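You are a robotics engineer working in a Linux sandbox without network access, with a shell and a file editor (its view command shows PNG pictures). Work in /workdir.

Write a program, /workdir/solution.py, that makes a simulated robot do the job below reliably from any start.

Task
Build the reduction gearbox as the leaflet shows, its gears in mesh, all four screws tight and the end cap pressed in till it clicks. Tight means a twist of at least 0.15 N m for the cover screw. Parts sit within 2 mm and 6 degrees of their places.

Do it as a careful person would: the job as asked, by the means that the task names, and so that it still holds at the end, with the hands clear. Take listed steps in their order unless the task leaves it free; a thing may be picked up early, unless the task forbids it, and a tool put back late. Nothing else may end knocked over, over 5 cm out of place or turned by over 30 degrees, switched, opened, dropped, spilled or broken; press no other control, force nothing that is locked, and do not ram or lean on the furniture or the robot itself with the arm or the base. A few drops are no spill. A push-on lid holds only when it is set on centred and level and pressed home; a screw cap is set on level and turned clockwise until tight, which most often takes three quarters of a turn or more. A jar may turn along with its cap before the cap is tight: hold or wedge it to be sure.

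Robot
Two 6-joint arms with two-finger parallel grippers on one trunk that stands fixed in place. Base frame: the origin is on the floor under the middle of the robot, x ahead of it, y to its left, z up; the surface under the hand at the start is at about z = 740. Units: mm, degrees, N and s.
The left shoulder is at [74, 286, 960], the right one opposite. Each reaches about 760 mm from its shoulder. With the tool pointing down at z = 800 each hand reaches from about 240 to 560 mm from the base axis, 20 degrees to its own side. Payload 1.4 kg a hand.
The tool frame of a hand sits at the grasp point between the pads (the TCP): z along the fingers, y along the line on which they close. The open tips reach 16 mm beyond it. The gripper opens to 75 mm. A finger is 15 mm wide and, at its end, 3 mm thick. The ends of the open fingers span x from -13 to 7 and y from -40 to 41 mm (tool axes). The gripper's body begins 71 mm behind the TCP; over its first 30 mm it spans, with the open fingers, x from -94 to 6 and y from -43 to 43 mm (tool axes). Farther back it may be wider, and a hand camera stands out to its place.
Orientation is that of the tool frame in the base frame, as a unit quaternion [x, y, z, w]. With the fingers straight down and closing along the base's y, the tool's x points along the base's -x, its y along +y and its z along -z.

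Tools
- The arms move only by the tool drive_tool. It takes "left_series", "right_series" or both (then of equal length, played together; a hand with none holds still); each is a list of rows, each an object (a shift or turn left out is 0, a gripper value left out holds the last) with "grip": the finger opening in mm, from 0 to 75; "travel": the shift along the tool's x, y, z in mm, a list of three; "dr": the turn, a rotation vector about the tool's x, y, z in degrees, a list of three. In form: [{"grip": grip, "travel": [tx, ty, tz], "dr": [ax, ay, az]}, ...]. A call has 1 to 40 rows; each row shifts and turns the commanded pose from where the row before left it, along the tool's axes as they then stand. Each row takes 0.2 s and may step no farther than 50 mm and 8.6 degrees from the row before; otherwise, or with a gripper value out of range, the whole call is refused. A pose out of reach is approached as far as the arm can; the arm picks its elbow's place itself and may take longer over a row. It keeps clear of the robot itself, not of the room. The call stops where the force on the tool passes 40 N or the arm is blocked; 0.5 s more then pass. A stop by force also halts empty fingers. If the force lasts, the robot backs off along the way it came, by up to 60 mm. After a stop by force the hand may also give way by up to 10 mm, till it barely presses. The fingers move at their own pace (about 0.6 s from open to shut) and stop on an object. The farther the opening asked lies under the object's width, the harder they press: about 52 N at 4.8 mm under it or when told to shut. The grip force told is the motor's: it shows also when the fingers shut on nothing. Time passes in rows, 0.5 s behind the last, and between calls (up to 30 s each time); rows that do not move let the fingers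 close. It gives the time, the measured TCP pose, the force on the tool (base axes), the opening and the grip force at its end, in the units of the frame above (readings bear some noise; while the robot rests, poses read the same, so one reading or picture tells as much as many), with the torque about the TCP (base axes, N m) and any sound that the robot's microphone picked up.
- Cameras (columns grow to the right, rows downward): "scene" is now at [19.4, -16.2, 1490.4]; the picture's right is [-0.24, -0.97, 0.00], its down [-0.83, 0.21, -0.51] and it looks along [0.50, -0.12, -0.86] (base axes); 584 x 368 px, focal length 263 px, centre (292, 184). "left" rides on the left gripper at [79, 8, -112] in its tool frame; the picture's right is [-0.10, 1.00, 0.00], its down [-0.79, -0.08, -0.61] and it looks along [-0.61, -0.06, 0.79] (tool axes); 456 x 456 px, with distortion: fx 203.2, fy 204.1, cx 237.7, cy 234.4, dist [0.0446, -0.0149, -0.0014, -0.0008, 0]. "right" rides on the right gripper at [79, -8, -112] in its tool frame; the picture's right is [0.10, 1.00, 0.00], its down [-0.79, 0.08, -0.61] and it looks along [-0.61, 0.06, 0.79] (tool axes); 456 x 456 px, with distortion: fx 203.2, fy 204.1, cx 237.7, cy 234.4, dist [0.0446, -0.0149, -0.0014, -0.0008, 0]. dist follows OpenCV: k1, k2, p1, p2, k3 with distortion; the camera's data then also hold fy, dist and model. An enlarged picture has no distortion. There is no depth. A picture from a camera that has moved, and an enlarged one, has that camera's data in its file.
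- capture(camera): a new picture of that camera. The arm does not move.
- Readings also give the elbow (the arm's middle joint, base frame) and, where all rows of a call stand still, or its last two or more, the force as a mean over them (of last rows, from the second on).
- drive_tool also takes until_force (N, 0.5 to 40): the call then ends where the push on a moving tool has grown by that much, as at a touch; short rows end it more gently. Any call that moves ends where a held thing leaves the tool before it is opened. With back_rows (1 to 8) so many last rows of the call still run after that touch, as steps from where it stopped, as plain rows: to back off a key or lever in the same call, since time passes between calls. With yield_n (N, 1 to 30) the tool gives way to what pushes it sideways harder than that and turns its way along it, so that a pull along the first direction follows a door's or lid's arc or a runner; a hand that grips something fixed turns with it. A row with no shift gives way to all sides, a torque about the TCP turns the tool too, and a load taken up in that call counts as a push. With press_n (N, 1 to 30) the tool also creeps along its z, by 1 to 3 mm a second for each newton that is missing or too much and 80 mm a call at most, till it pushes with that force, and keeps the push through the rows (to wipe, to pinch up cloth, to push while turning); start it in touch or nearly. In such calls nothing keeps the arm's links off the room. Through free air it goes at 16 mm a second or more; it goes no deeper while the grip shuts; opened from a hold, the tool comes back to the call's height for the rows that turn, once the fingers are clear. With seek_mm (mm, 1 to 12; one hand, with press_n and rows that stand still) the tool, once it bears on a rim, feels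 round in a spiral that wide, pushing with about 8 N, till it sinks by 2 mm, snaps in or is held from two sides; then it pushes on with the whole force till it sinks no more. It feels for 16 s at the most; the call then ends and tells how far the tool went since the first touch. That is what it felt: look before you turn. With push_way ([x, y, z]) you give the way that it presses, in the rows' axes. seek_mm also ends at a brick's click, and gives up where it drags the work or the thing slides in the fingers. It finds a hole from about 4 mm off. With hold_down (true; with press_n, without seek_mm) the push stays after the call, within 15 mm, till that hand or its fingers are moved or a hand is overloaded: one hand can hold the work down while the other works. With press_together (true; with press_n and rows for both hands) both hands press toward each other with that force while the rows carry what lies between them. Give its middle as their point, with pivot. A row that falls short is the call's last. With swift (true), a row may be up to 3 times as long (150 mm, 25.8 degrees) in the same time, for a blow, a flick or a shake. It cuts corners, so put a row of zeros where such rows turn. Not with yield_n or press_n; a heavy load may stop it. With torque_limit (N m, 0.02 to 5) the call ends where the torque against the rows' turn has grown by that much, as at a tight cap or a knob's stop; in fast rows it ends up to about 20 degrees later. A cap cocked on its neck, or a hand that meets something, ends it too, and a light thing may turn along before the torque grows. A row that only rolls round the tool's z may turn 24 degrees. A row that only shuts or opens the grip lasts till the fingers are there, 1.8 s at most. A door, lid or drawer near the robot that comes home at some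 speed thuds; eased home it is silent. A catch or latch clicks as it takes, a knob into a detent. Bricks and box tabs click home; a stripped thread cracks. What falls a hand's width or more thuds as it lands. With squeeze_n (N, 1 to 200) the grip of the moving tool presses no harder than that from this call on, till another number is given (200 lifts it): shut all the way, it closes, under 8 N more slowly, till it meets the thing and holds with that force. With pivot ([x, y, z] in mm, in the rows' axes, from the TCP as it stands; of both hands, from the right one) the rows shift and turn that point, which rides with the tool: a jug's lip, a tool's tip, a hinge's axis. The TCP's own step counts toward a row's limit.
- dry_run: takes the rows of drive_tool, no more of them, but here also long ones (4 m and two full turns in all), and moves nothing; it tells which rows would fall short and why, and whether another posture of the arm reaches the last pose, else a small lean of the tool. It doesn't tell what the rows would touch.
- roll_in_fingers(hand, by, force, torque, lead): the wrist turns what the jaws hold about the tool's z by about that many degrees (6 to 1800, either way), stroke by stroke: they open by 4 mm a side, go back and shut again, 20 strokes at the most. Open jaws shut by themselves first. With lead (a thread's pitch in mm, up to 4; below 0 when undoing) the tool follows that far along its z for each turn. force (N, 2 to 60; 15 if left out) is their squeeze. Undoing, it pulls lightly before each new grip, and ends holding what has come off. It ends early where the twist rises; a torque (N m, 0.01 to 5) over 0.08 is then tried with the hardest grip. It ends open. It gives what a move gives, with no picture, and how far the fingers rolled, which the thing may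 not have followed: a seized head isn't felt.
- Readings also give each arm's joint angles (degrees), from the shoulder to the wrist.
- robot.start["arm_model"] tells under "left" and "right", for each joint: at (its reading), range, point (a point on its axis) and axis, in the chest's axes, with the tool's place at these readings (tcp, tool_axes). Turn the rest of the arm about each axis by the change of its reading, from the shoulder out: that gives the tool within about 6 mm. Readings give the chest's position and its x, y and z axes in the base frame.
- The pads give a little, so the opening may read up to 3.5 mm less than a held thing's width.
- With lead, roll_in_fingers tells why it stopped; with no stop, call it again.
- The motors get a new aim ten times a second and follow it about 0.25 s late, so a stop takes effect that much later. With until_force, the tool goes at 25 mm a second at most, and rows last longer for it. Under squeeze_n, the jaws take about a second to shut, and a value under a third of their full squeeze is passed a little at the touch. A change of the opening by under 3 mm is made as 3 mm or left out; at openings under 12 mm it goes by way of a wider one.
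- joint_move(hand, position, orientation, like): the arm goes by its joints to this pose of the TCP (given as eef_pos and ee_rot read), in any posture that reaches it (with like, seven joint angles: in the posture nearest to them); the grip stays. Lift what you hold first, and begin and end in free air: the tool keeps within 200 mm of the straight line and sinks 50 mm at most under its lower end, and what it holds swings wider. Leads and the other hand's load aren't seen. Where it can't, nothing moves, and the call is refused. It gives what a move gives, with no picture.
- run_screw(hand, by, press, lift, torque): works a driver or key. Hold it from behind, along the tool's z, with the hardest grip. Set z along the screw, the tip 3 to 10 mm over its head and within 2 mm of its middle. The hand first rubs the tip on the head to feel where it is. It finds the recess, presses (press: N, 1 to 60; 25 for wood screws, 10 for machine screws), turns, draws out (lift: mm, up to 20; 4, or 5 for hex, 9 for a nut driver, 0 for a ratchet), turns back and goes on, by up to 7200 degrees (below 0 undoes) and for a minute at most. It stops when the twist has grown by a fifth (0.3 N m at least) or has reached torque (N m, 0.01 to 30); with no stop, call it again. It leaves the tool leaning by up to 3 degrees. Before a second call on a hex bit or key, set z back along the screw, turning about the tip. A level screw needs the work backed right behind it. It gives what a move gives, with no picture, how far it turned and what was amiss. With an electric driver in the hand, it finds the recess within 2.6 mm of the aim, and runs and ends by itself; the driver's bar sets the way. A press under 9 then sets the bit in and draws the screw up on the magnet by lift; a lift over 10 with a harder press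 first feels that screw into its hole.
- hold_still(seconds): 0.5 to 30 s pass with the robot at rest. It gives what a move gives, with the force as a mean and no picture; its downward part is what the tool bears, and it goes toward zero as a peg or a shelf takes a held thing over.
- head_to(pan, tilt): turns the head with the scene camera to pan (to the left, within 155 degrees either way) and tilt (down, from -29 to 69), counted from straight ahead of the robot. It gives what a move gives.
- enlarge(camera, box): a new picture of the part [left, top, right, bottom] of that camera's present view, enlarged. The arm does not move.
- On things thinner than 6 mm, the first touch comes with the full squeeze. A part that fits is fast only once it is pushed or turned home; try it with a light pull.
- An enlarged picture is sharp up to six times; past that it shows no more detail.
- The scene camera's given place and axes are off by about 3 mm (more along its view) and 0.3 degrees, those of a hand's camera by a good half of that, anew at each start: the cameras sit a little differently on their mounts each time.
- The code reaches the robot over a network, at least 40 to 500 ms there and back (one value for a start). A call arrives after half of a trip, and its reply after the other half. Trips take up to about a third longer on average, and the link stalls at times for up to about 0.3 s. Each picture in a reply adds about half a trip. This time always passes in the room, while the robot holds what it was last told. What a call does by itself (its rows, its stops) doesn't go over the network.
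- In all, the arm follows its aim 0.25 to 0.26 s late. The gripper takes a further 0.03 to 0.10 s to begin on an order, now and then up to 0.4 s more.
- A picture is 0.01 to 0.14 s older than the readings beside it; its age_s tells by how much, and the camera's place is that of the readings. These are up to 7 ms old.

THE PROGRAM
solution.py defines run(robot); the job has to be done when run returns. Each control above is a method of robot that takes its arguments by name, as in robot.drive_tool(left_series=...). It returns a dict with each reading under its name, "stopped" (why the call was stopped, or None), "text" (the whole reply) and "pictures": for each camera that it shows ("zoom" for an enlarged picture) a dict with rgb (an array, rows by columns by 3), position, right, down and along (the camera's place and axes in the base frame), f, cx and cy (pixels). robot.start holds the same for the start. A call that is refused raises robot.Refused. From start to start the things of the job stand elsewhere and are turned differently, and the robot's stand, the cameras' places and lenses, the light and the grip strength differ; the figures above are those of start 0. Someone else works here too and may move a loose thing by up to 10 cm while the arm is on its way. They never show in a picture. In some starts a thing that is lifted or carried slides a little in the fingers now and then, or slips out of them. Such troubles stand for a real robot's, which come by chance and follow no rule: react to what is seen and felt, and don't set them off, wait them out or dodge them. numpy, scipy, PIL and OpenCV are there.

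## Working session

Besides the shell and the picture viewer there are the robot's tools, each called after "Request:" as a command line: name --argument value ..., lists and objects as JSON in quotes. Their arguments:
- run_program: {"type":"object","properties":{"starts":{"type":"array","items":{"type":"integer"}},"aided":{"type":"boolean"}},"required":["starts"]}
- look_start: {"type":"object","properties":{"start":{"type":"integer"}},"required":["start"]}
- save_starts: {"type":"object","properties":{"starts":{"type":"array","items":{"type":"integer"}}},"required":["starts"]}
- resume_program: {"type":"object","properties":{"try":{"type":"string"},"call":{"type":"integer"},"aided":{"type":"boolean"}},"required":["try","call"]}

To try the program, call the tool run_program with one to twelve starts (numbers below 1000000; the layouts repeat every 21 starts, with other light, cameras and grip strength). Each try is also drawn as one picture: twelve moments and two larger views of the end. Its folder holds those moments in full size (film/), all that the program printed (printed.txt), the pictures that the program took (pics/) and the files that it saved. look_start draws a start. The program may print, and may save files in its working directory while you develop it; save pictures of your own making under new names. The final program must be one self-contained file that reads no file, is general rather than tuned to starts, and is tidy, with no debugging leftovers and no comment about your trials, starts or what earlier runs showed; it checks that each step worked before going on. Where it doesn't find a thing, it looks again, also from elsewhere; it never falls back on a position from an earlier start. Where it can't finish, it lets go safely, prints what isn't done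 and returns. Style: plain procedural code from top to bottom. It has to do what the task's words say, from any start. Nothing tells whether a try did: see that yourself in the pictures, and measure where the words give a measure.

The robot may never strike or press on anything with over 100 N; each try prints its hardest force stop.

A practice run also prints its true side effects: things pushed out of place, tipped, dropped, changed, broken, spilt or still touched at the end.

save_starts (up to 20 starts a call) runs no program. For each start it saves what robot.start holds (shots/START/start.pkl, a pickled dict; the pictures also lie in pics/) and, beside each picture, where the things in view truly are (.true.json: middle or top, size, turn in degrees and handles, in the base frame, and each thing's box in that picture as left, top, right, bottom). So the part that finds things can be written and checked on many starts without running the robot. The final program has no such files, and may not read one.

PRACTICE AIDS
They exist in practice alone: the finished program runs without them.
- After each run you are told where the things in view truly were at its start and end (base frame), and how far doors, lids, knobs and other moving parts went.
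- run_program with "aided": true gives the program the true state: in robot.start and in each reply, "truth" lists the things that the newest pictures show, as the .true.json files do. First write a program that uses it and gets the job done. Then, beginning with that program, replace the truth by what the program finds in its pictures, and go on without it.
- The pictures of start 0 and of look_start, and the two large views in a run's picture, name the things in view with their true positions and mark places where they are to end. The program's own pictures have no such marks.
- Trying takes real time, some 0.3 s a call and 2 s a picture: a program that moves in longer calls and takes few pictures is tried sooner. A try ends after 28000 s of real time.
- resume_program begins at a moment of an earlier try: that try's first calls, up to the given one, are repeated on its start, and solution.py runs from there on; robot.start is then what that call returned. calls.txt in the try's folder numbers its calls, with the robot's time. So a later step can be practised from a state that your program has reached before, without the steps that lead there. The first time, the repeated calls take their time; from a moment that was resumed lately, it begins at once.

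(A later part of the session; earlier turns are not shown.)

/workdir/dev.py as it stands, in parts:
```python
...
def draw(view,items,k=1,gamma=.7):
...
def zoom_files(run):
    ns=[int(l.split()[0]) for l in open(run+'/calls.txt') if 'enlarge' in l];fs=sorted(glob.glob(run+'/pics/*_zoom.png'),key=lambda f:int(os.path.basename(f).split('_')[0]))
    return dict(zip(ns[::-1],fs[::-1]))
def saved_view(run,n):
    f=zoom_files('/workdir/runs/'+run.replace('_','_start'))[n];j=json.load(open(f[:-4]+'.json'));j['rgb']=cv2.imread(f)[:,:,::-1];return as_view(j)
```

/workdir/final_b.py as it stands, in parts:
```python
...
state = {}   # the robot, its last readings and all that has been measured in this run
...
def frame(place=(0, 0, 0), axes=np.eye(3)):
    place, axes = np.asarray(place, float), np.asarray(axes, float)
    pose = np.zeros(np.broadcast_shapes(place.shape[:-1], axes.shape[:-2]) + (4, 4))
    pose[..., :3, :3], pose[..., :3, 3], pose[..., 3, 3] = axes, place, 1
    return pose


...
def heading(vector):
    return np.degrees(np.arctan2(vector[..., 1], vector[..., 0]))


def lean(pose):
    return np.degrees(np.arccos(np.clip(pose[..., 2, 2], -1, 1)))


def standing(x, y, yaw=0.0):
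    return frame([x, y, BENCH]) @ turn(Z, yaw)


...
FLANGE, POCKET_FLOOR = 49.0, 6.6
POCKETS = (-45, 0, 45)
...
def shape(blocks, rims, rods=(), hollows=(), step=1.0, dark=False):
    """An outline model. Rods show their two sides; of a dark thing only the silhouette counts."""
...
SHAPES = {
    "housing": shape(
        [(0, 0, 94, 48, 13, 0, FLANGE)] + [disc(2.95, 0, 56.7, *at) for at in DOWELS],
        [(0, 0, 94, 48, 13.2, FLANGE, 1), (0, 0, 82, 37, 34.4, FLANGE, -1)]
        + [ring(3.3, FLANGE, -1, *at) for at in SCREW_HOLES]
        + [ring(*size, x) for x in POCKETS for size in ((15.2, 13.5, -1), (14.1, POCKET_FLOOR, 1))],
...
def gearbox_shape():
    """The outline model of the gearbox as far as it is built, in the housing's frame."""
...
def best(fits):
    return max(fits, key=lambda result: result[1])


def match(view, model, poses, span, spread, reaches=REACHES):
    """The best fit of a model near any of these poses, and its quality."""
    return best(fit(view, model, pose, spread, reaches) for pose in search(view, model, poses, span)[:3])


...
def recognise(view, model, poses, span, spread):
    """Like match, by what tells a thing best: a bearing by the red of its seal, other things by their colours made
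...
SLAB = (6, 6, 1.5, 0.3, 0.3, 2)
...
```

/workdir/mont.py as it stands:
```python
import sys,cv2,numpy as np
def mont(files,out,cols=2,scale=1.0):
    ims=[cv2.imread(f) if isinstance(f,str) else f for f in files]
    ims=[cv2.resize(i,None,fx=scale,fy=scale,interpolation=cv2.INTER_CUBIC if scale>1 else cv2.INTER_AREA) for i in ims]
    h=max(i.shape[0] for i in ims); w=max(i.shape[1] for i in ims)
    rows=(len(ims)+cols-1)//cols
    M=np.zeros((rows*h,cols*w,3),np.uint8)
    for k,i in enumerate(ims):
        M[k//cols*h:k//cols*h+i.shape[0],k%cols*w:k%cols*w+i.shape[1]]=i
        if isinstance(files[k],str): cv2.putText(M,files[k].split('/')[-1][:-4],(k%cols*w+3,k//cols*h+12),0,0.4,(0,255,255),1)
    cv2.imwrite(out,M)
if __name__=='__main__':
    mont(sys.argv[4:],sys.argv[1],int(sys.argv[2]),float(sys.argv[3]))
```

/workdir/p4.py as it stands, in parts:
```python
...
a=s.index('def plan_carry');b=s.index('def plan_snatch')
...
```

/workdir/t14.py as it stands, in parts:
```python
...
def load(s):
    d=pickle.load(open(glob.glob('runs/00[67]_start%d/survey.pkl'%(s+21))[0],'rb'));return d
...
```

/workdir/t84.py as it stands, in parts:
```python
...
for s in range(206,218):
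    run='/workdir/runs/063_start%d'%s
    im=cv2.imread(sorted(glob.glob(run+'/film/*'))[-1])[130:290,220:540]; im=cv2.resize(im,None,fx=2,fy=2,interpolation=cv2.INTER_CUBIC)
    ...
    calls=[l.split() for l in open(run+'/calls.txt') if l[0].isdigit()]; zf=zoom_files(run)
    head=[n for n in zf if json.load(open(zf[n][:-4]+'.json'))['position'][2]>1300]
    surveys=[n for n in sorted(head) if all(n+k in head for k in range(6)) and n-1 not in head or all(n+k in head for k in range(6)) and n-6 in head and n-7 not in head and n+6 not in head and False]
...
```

View /workdir/v/a.png

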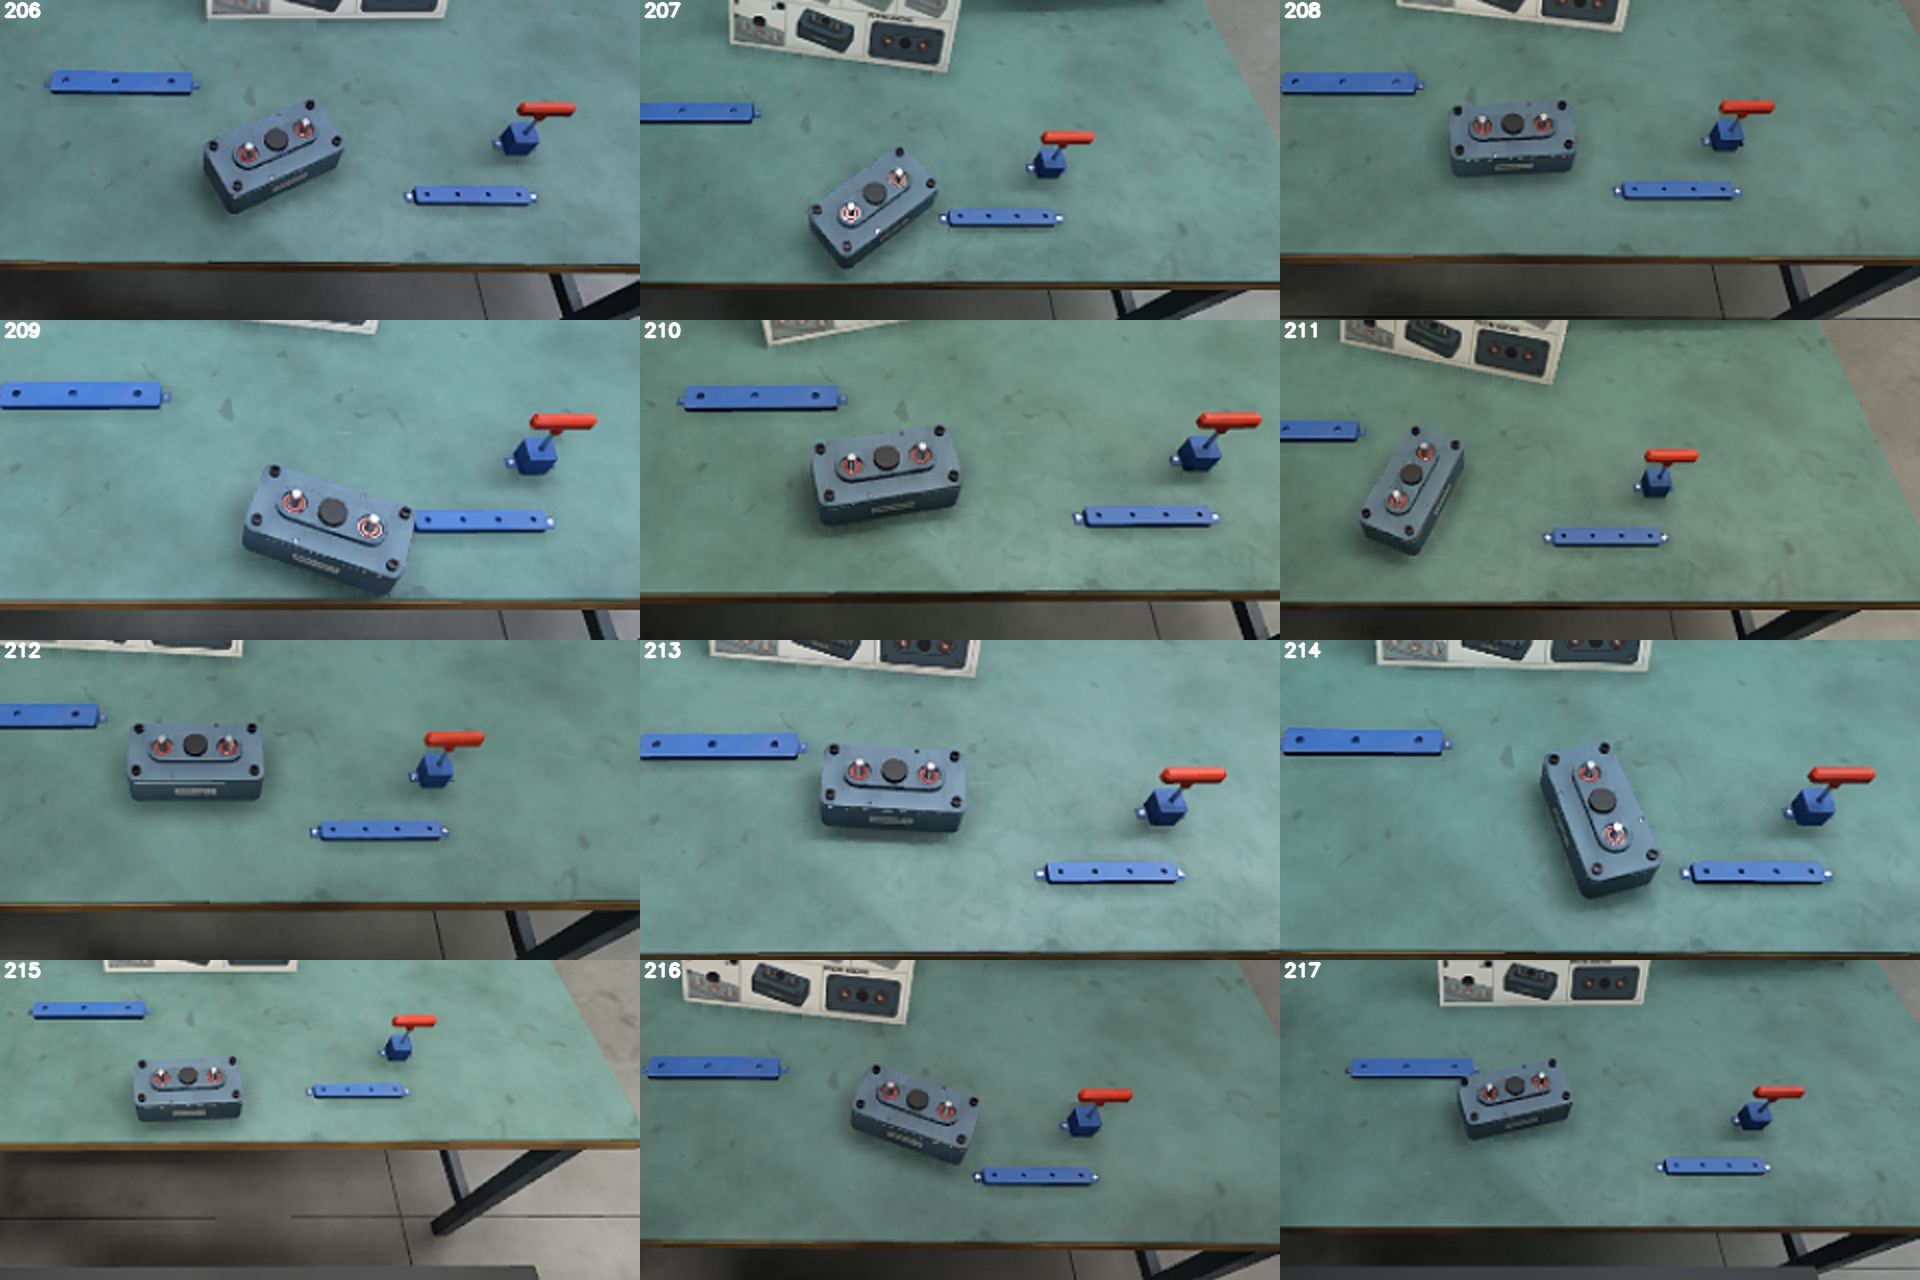

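```bash
cd /workdir; cat > t85.py <<'E'
from dev import *
L={206:[313,433,446,564,690,738,869,901,1394,1414],207:[196,209,236],208:[369,527],210:[156],211:[262,301],214:[275],215:[330],216:[832],217:[117,174]}
ims=[]
for s,ns in L.items():
    run='/workdir/runs/063_start%d'%s; zf=zoom_files(run)
    calls=[l.split() for l in open(run+'/calls.txt') if l[0].isdigit()]
    for n in ns:
        m=max(k for k in zf if k<n)
        print(s,n,''.join(c[3][0] for c in calls[n-46:n-1]))
        im=cv2.imread(zf[m]); im=(255*(im/255.)**.7).astype('u1'); im=cv2.resize(im,(320,320))
        cv2.putText(im,'%d/%d(%d)'%(s,m,n),(4,16),0,.55,(255,255,255),2,cv2.LINE_AA); ims.append(im)
mont(ims,'v/a.png',6,1)
E
python t85.py
```

```text
206 313 dddddeedededededddddeeddedededddddddddddddddd
206 433 dedededdddeedededededddeedededededdddededdddd
206 446 ededededddeedededededdddededddddeeeeeeedehehd
206 564 ededdddeededddeedededdddeedededededddededdddd
206 690 dededddddeedededededddeedededededddddededdddd
206 738 eeeedededededdddeedeedededededddeededededdddd
206 869 ededededddddeededededdddeededededddddededdddd
206 901 dddddededddddeeeeeeedededddeedeedededededdddd
206 1394 ddddedddeddddedddeddddedddedddeedededededdddd
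206 1414 ddedddedddeedededededddddeeeeeedededededddddd
207 196 ededddeeedeedededededddddeeddedededdddddddddd
207 209 ededededddddeeddedededddddddddddeeeeeeedehehd
207 236 dddddeeeeeeedehehdeeeeeedededededdddddddddddd
208 369 ededddddeeedededededdddeeedededededddededdddd
208 527 deedededededdddddeeddededededdddddddddddddddd
210 156 dededededddeeddededddeeeedededededddeeddehehd
211 262 eedeedededededddddeededededddeededeedededdddd
211 301 edddddeeeeeeedededededdddeededeedededededdddd
214 275 deeddedededddeeedeededededddddeedededdddddddd
215 330 dedddeeededeedededddddeeddededddddddddddddddd
216 832 dddddeedededededddeedddeedededededddeededdddd
217 117 ddeeedeededededddeeddededddeeedeedededddddded
217 174 ddddddeeddededededddeeedeededddeeddedededdddd
```

View /workdir/v/a.png

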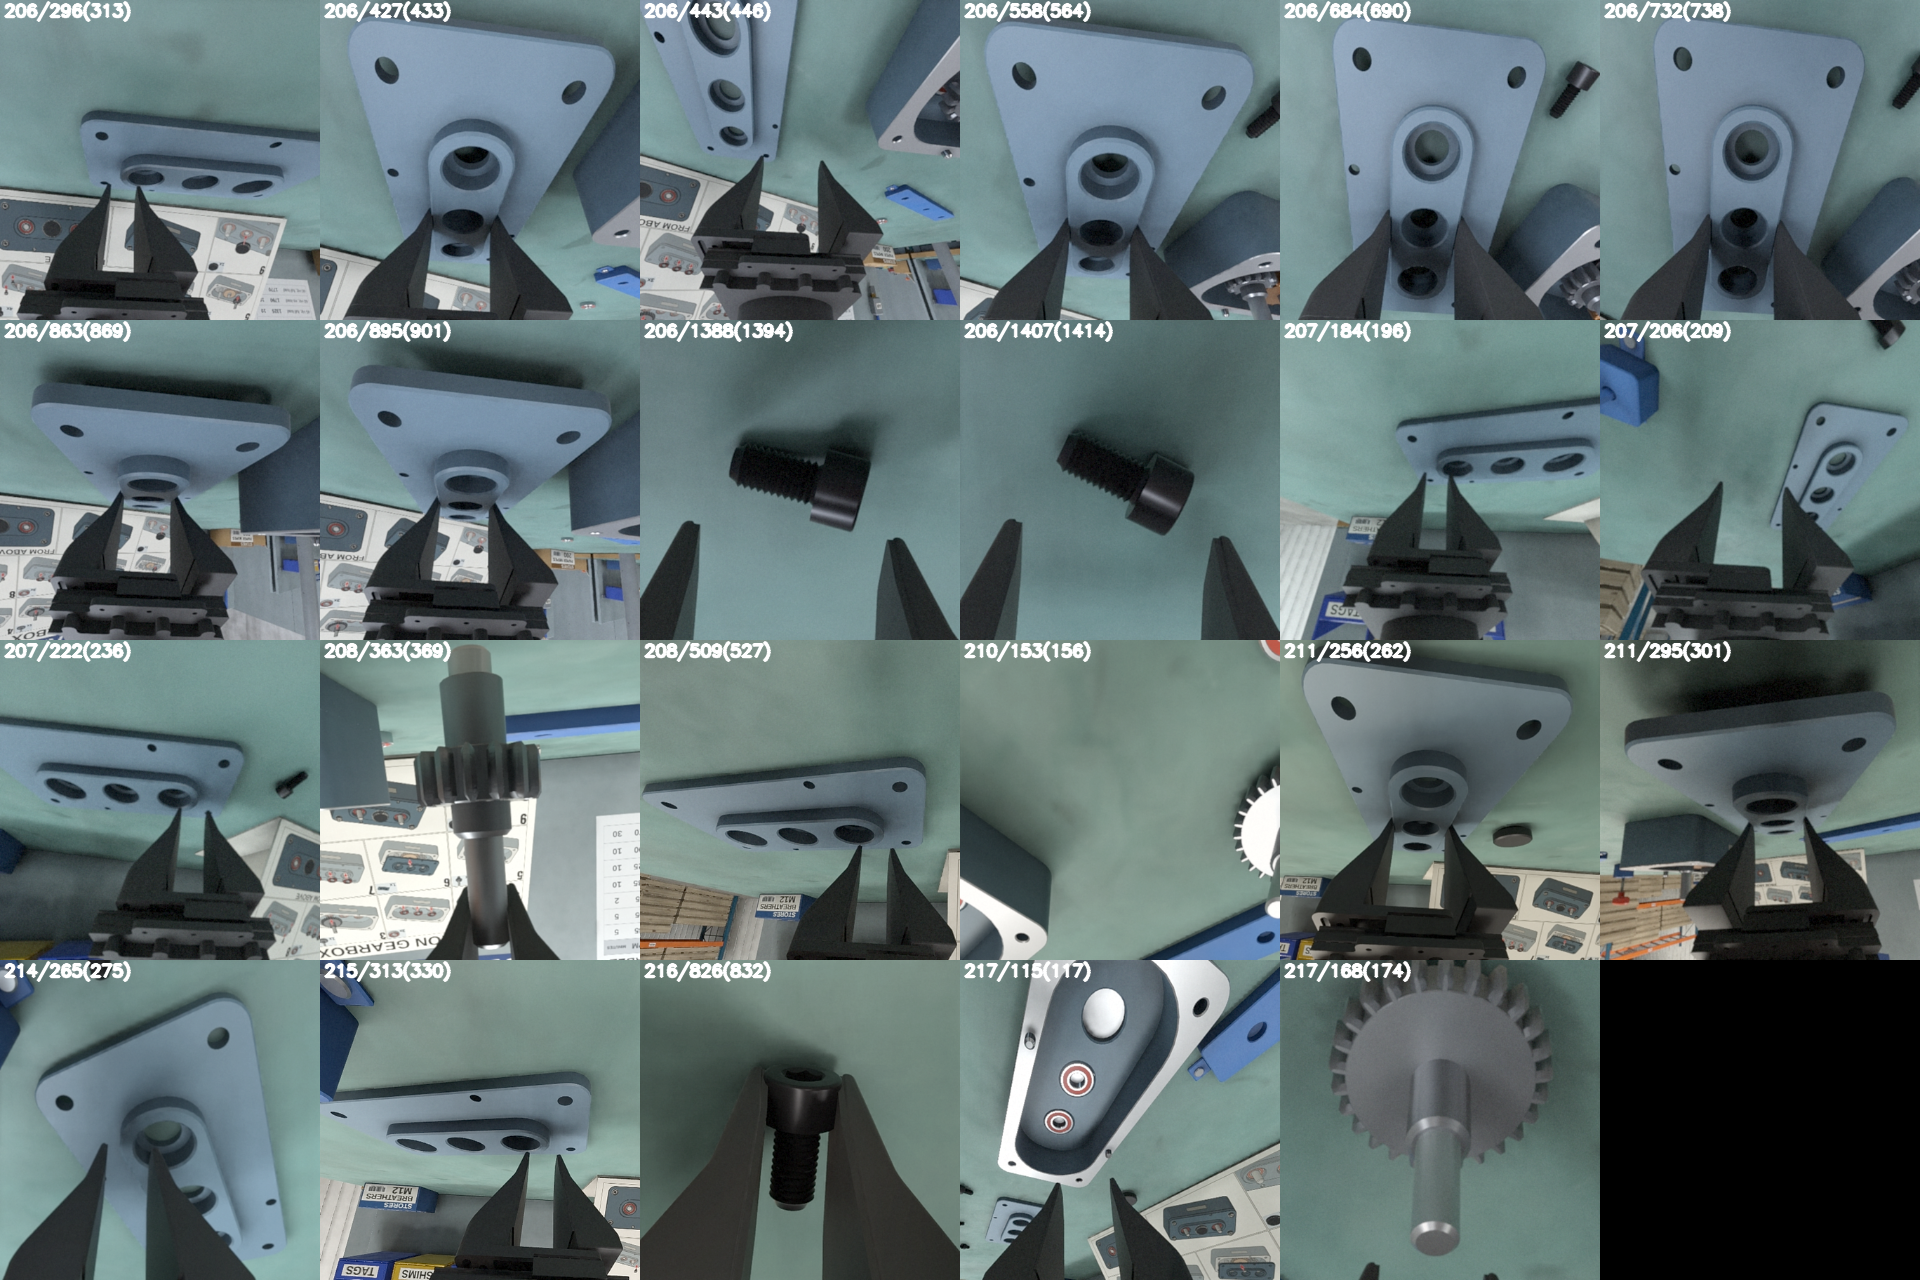

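```bash
cd /workdir; cat > t86.py <<'E'
from dev import *
s=int(sys.argv[1]); run='/workdir/runs/063_start%d'%s; zf=zoom_files(run)
calls=[l.split() for l in open(run+'/calls.txt') if l[0].isdigit()]
def cam(n): return json.load(open(zf[n][:-4]+'.json'))
if len(sys.argv)==4:
    lo,hi=map(int,sys.argv[2:]); print(' '.join('%d%s'%(n,('H' if cam(n)['position'][2]>1300 else 'E') if n in zf else calls[n-1][3][0]) for n in range(lo,hi)))
else:
    ims=[]
    for n in map(int,sys.argv[2:]):
        im=cv2.imread(zf[n]); im=(255*(im/255.)**.7).astype('u1'); im=cv2.resize(im,(int(400*im.shape[1]/im.shape[0]),400))
        cv2.putText(im,'%d/%d'%(s,n),(4,16),0,.55,(255,255,255),2,cv2.LINE_AA); ims.append(im)
    mont(ims,'v/a.png',3,1)
E
python t86.py 206 313 1000; python t86.py 211 215 345
```

```text
313H 314H 315H 316H 317H 318H 319H 320d 321E 322d 323E 324d 325d 326d 327E 328H 329d 330H 331H 332d 333H 334d 335H 336d 337H 338d 339H 340d 341d 342d 343E 344H 345d 346d 347d 348E 349H 350d 351H 352d 353H 354d 355H 356d 357H 358d 359d 360d 361E 362H 363d 364H 365d 366H 367d 368H 369d 370H 371d 372d 373d 374d 375E 376H 377d 378H 379d 380H 381d 382H 383d 384d 385d 386E 387H 388d 389H 390d 391H 392d 393H 394d 395d 396d 397d 398E 399H 400d 401H 402d 403H 404d 405H 406d 407H 408d 409d 410d 411E 412H 413d 414H 415d 416H 417d 418H 419d 420H 421d 422d 423d 424d 425E 426d 427E 428d 429d 430d 431d 432d 433H 434H 435H 436H 437H 438H 439H 440d 441E 442h 443E 444h 445d 446H 447H 448H 449H 450H 451H 452H 453d 454E 455d 456E 457d 458d 459d 460E 461H 462d 463H 464H 465d 466H 467d 468H 469d 470H 471d 472H 473d 474d 475d 476d 477d 478E 479H 480d 481H 482d 483H 484d 485H 486d 487H 488d 489d 490d 491E 492H 493d 494H 495d 496H 497d 498H 499d 500d 501d 502d 503E 504H 505d 506H 507d 508H 509d 510H 511d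 512d 513d 514E 515H 516d 517H 518d 519H 520d 521H 522d 523d 524d 525d 526E 527H 528d 529H 530d 531d 532d 533E 534H 535d 536H 537d 538H 539d 540d 541d 542d 543E 544H 545d 546H 547d 548H 549d 550H 551d 552H 553d 554d 555d 556E 557d 558E 559d 560d 561d 562d 563d 564H 565H 566H 567H 568H 569H 570H 571d 572E 573d 574E 575d 576d 577d 578E 579H 580d 581H 582H 583d 584H 585d 586H 587d 588H 589d 590H 591d 592d 593d 594E 595H 596d 597H 598d 599H 600d 601d 602d 603d 604d 605E 606H 607d 608H 609d 610H 611d 612d 613d 614E 615H 616d 617H 618d 619H 620d 621H 622d 623d 624d 625d 626E 627H 628d 629H 630d 631H 632d 633H 634d 635H 636d 637d 638d 639E 640H 641d 642H 643d 644H 645d 646H 647d 648H 649d 650d 651d 652d 653d 654E 655H 656d 657H 658d 659H 660d 661H 662d 663H 664d 665d 666d 667E 668H 669d 670H 671d 672H 673d 674H 675d 676H 677d 678d 679d 680d 681d 682E 683d 684E 685d 686d 687d 688d 689d 690H 691H 692H 693H 694H 695H 696H 697d 698E 699d 700E 701d 702E 703d 704E 705d 706d 707d 708d 709E 710H 711d 712H 713H 714d 715H 716d 717H 718d 719H 720d 721H 722d 723d 724d 725E 726H 727d 728H 729d 730H 731d 732E 733d 734d 735d 736d 737d 738H 739H 740H 741H 742H 743H 744H 745d 746E 747d 748E 749d 750E 751d 752d 753d 754E 755H 756d 757H 758H 759d 760H 761d 762H 763d 764H 765d 766H 767d 768d 769d 770d 771d 772E 773H 774d 775H 776d 777H 778d 779H 780d 781H 782d 783d 784d 785d 786d 787E 788H 789d 790H 791d 792H 793d 794H 795d 796d 797d 798d 799E 800H 801d 802H 803d 804H 805d 806H 807d 808H 809d 810d 811d 812d 813d 814E 815H 816d 817d 818d 819d 820d 821E 822H 823d 824H 825d 826H 827d 828H 829d 830H 831d 832d 833d 834d 835d 836E 837H 838d 839H 840d 841H 842d 843H 844d 845d 846d 847d 848E 849H 850d 851H 852d 853H 854d 855H 856d 857d 858d 859d 860d 861E 862d 863E 864d 865d 866d 867d 868d 869H 870H 871H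 872H 873H 874H 875H 876d 877E 878d 879E 880d 881d 882d 883E 884H 885d 886H 887H 888d 889H 890d 891H 892d 893H 894d 895E 896d 897d 898d 899d 900d 901H 902H 903H 904H 905H 906H 907H 908d 909E 910d 911E 912d 913d 914d 915E 916H 917d 918H 919H 920d 921H 922d 923d 924d 925d 926d 927E 928H 929d 930H 931d 932H 933d 934H 935d 936H 937d 938d 939d 940d 941d 942E 943H 944d 945H 946d 947H 948d 949H 950d 951H 952d 953d 954d 955d 956d 957E 958H 959d 960H 961d 962H 963d 964H 965d 966H 967d 968d 969d 970d 971d 972E 973H 974d 975H 976d 977H 978d 979H 980d 981H 982d 983d 984d 985d 986d 987E 988d 989E 990d 991E 992d 993E 994d 995d 996d 997E 998E 999E
215d 216E 217E 218E 219d 220E 221E 222d 223E 224d 225E 226d 227E 228d 229E 230d 231d 232d 233d 234d 235E 236E 237d 238H 239d 240E 241d 242E 243d 244d 245d 246E 247H 248d 249H 250d 251H 252H 253d 254H 255d 256E 257d 258d 259d 260d 261d 262H 263H 264H 265H 266H 267H 268H 269d 270E 271d 272E 273d 274E 275d 276E 277d 278d 279d 280d 281E 282H 283d 284H 285d 286H 287H 288d 289H 290d 291H 292d 293H 294d 295E 296d 297d 298d 299d 300d 301H 302H 303H 304H 305H 306H 307H 308d 309E 310d 311E 312d 313d 314d 315E 316H 317d 318H 319H 320d 321H 322d 323H 324d 325H 326d 327d 328d 329d 330d 331E 332d 333E 334d 335E 336d 337E 338d 339d 340d 341E 342E 343E 344E
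```

```bash
cd /workdir; python t86.py 206 327 339 343 357 361 730 893 950 981
```

```text
Traceback (most recent call last):
  File "/workdir/t86.py", line 10, in <module>
    im=cv2.imread(zf[n]); im=(255*(im/255.)**.7).astype('u1'); im=cv2.resize(im,(int(400*im.shape[1]/im.shape[0]),400))
                  ~~^^^
KeyError: 950
```

View /workdir/v/a.png

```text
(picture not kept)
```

```bash
cd /workdir; python t86.py 206 327 339 343 357 361 730 893 951 981
```

```text
(no output)
```

View /workdir/v/a.png

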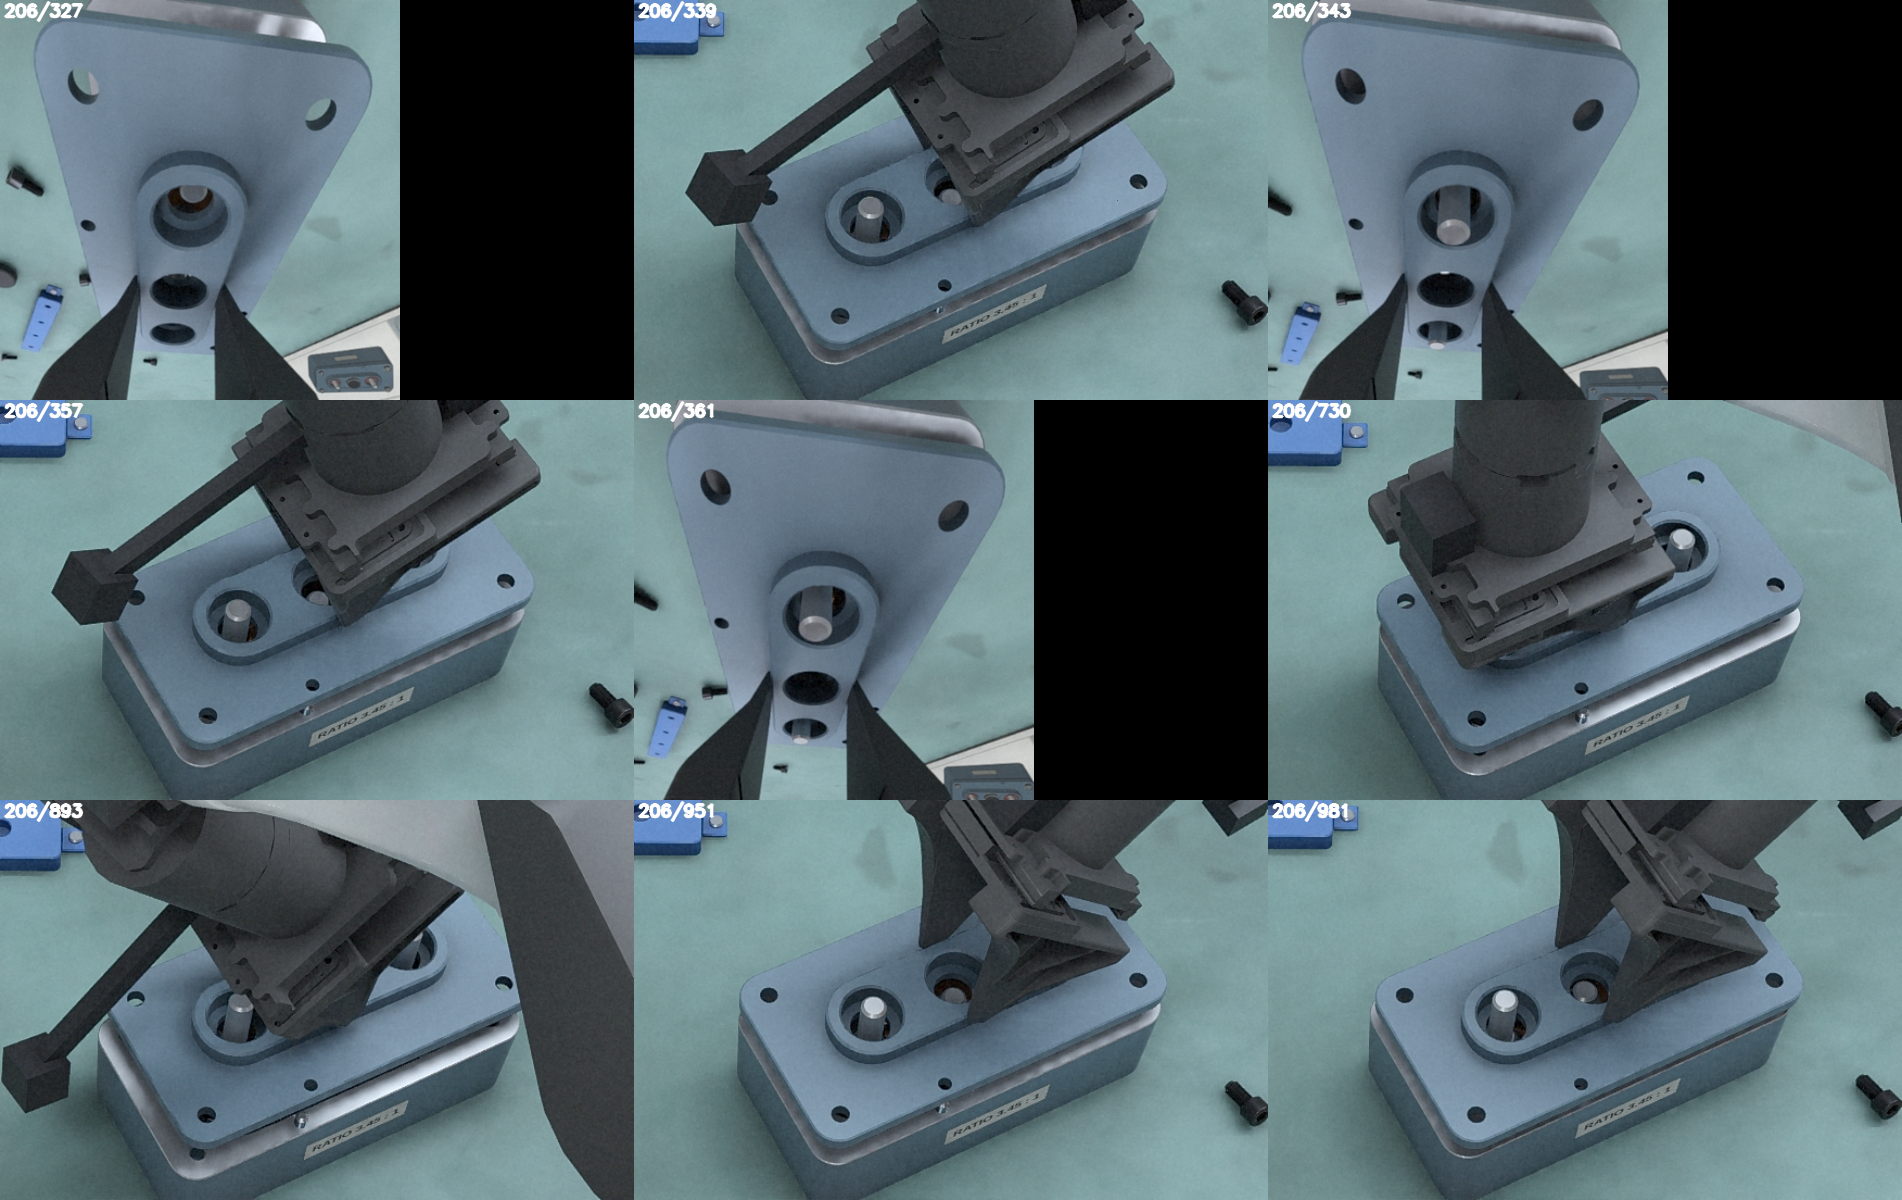

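```bash
cd /workdir; grep -h "TROUBLE.*cover" runs/04[5-9]*/log.txt runs/05[0-3]*/log.txt | cut -c1-110 | sed 's/^\[[0-9 s]*\]//' | sort | uniq -c; cat > t87.py <<'E'
from dev import *
state['built']=[("bearing", frame([x, 0, POCKET_FLOOR])) for x in POCKETS]+[("output", frame([45, 0, POCKET_FLOOR])), ("cluster", frame([0, 0, POCKET_FLOOR])), ("pinion", frame([-45, 0, POCKET_FLOOR]))]
G=gearbox_shape(); ims=[]
for n in (319,439,570,907):
    v=saved_view('063_206',n)
    H,q=recognise(v,G,[standing(452,-113,117)],25,(20,20,20,3,3,3))
    H1,q1=recognise(v,G,[standing(452,-113,117)],25,SLAB)
    print(n,'housing',H[:3,3],heading(H[:3,0]),lean(H),q,'| tight',H1[:3,3],heading(H1[:3,0]),q1)
    if n==319: H0=H; ims.append(draw(v,[(G,H1)],1))
for n in (328,330,331,333,335,337,339,357,730,893,951,981):
    v=saved_view('063_206',n)
    best_=best(match(v,SHAPES['cover'],[H0@frame([0,0,FLANGE+h])],12,(6,6,6,1,1,2)) for h in ((50,) if n<331 else (8,14,20)))
    r=inv(H0)@best_[0]; print(n,'cover',r[:3,3]-[0,0,FLANGE],heading(r[:3,0]).round(1),lean(r).round(1),round(best_[1],2))
    if n in (339,357,730,893,951): ims.append(draw(v,[('cover',best_[0]),('housing',H0)],1))
mont(ims,'v/a.png',3,1)
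E
python t87.py
```

```text
      2  TROUBLE the cover isn't seen over the housing < ['require', 'sight', 'align', 'insert', 'install', 
      2  TROUBLE the cover isn't where it was < ['locate', 'pick', 'fetch', 'install', 'f', 'persist']
319 housing [ 452.   -109.01  734.  ] 116.47353708308992 0.23535640137438057 0.7441860465116279 | tight [ 450.92 -108.76  735.48] 116.56416704018261 0.7903225806451613
439 housing [ 451.76 -108.95  734.34] 116.5003672207687 0.3268858388027964 0.7491039426523297 | tight [ 451.1  -108.77  735.27] 116.55739068029254 0.7835420393559929
570 housing [ 451.81 -108.96  734.33] 116.48957262079162 0.31271802005994787 0.7396768402154399 | tight [ 451.05 -108.76  735.42] 116.5574011186437 0.7684021543985637
907 housing [ 451.9  -108.91  734.35] 116.47841914858846 0.31407131657848314 0.7410071942446043 | tight [ 451.22 -108.72  735.31] 116.5408026172521 0.7737881508078994
328 cover [ 5.05  3.89 47.39] 0.1 0.8 0.68
330 cover [ 2.18 -0.32 51.02] 0.2 0.7 0.65
331 cover [ -7.71 -13.78  15.8 ] -1.3 0.2 0.31
333 cover [-1.32  1.19 13.16] -0.0 0.4 0.63
335 cover [-1.08  0.67 12.37] -0.1 0.3 0.66
337 cover [-1.05  0.16 12.66] -0.1 0.3 0.65
339 cover [-0.56  0.36 12.46] -0.0 0.2 0.64
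357 cover [-1.23 -0.75 12.86] 0.1 0.2 0.64
730 cover [ 0.15 -4.03 13.16] -0.2 0.4 0.68
893 cover [-0.99 -0.62 11.56] -0.3 0.8 0.37
951 cover [-0.36 -1.96 11.74] 0.1 1.0 0.68
981 cover [-1.08  1.9  10.2 ] 0.0 0.3 0.68
```

View /workdir/v/a.png

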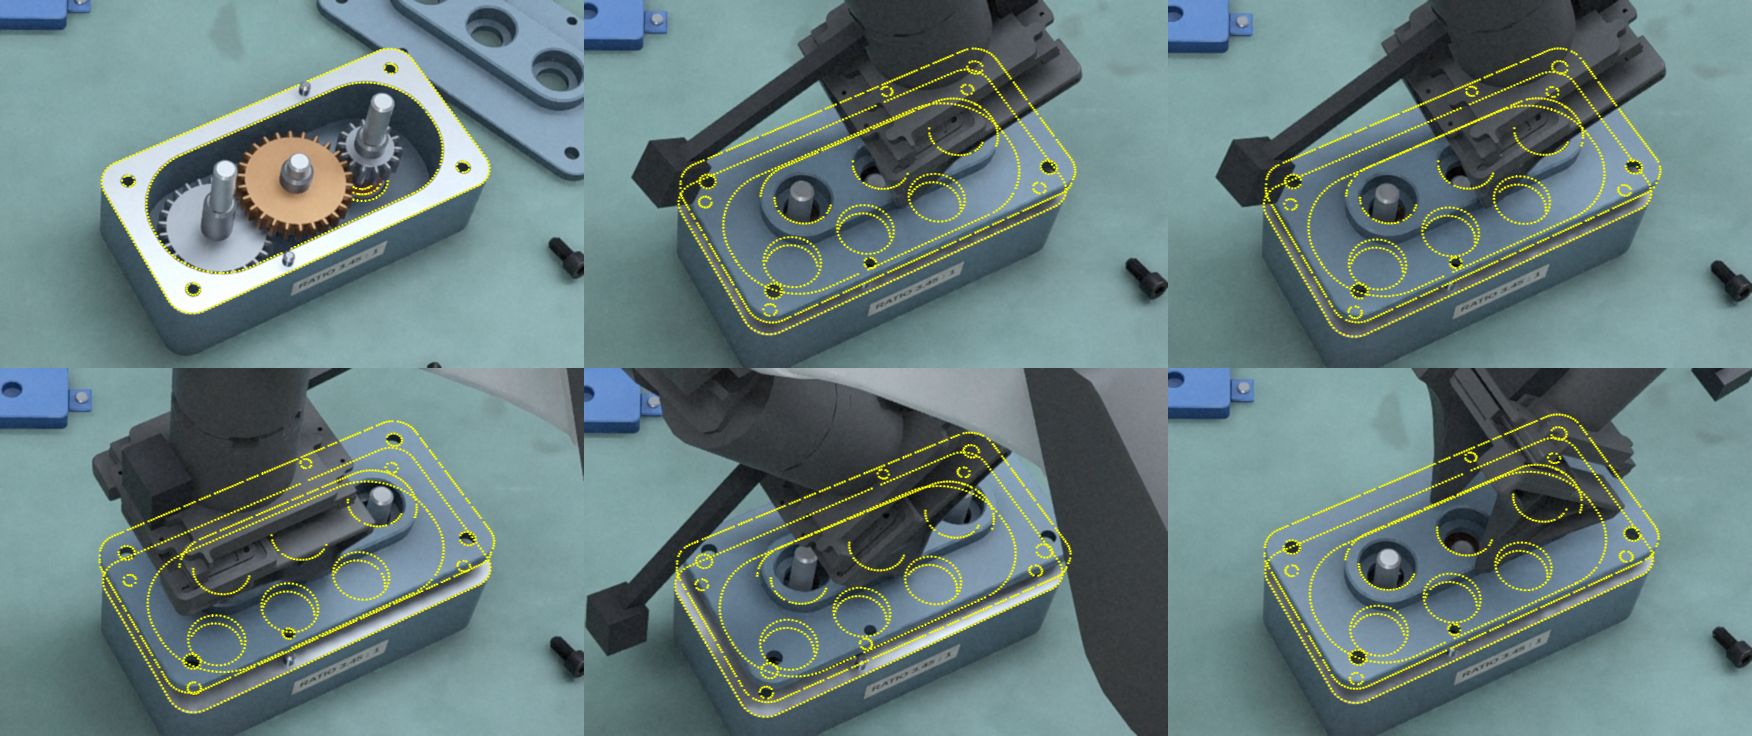

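```bash
cd /workdir; python t86.py 217 95 200; python t86.py 210 135 175; python t86.py 208 345 395; python t86.py 216 808 860; cat > t88.py <<'E'
from dev import *
ims=[]
for s,lo,hi in ((217,108,116),(217,123,131),(217,164,173),(217,180,190),(210,146,155),(210,162,168),(208,355,368),(208,375,380),(216,818,831),(216,838,843)):
    zf=zoom_files('/workdir/runs/063_start%d'%s)
    for n in [k for k in sorted(zf) if lo<=k<=hi][-4:]:
        im=cv2.imread(zf[n]); im=(255*(im/255.)**.7).astype('u1'); im=cv2.resize(im,(240,240))
        cv2.putText(im,'%d/%d'%(s,n),(4,16),0,.55,(255,255,255),2,cv2.LINE_AA); ims.append(im)
mont(ims,'v/a.png',8,1)
E
python t88.py
```

```text
95E 96d 97d 98d 99E 100E 101E 102d 103E 104E 105d 106E 107d 108E 109d 110d 111d 112d 113d 114d 115E 116d 117H 118H 119H 120H 121H 122H 123d 124E 125d 126E 127d 128E 129d 130d 131d 132d 133d 134d 135E 136E 137d 138d 139E 140d 141E 142d 143E 144d 145E 146d 147d 148d 149E 150E 151E 152d 153E 154E 155d 156E 157d 158d 159d 160E 161E 162d 163d 164E 165d 166E 167d 168E 169d 170d 171d 172d 173d 174H 175H 176H 177H 178H 179H 180d 181E 182E 183E 184E 185E 186E 187d 188d 189E 190d 191E 192d 193E 194d 195E 196d 197d 198d 199E
135E 136d 137E 138d 139E 140d 141E 142d 143E 144d 145d 146d 147E 148E 149d 150d 151E 152h 153E 154h 155d 156H 157H 158H 159H 160H 161H 162d 163E 164d 165E 166d 167E 168d 169E 170d 171E 172d 173d 174d
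345d 346d 347E 348E 349E 350d 351E 352d 353E 354d 355E 356d 357E 358d 359d 360d 361E 362d 363E 364d 365d 366d 367d 368d 369H 370H 371H 372H 373H 374H 375d 376E 377d 378E 379d 380d 381d 382E 383E 384E 385d 386E 387E 388d 389E 390d 391E 392d 393E 394d
808d 809d 810E 811E 812d 813E 814d 815E 816d 817E 818d 819E 820d 821d 822d 823E 824E 825d 826E 827d 828d 829d 830d 831d 832H 833H 834H 835H 836H 837H 838d 839E 840d 841E 842d 843E 844d 845E 846d 847d 848d 849d 850E 851E 852E 853E 854d 855E 856d 857E 858d 859d
```

View /workdir/v/a.png

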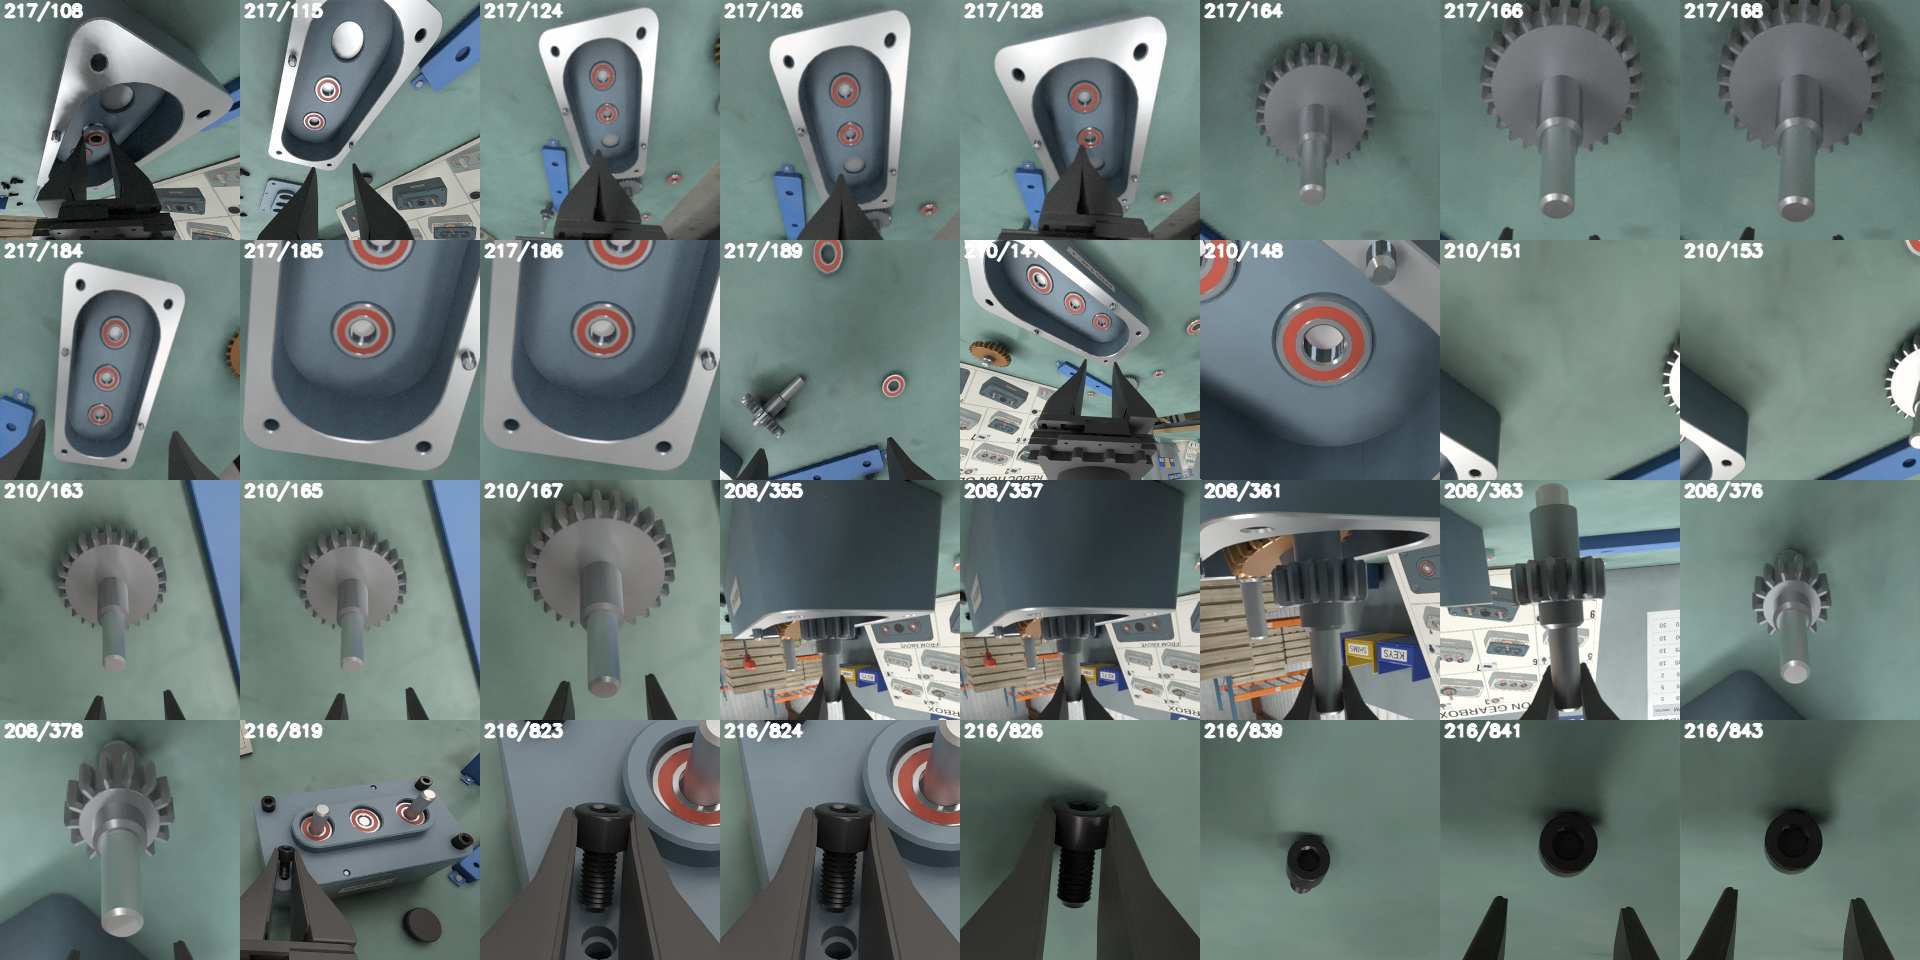

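```bash
cd /workdir; md5sum solution.py final_b.py runs/063_start206/solution.py; wc -l solution.py; grep -n "print(\|^import\|^from" solution.py; grep -niE "#.*(start [0-9]|trial|earlier run|debug|todo)" solution.py
```

```text
13002cfc591698a3c5fd7c2e67c6ec2c  solution.py
13002cfc591698a3c5fd7c2e67c6ec2c  final_b.py
13002cfc591698a3c5fd7c2e67c6ec2c  runs/063_start206/solution.py
2008 solution.py
7:from contextlib import suppress
9:import cv2
10:import numpy as np
11:from numpy.linalg import inv, norm
12:from scipy.optimize import least_squares
13:from scipy.spatial.transform import Rotation
2003:            print(f"Not done: {', '.join(step[0] for step in steps)}. The last trouble: {trouble}.")
```

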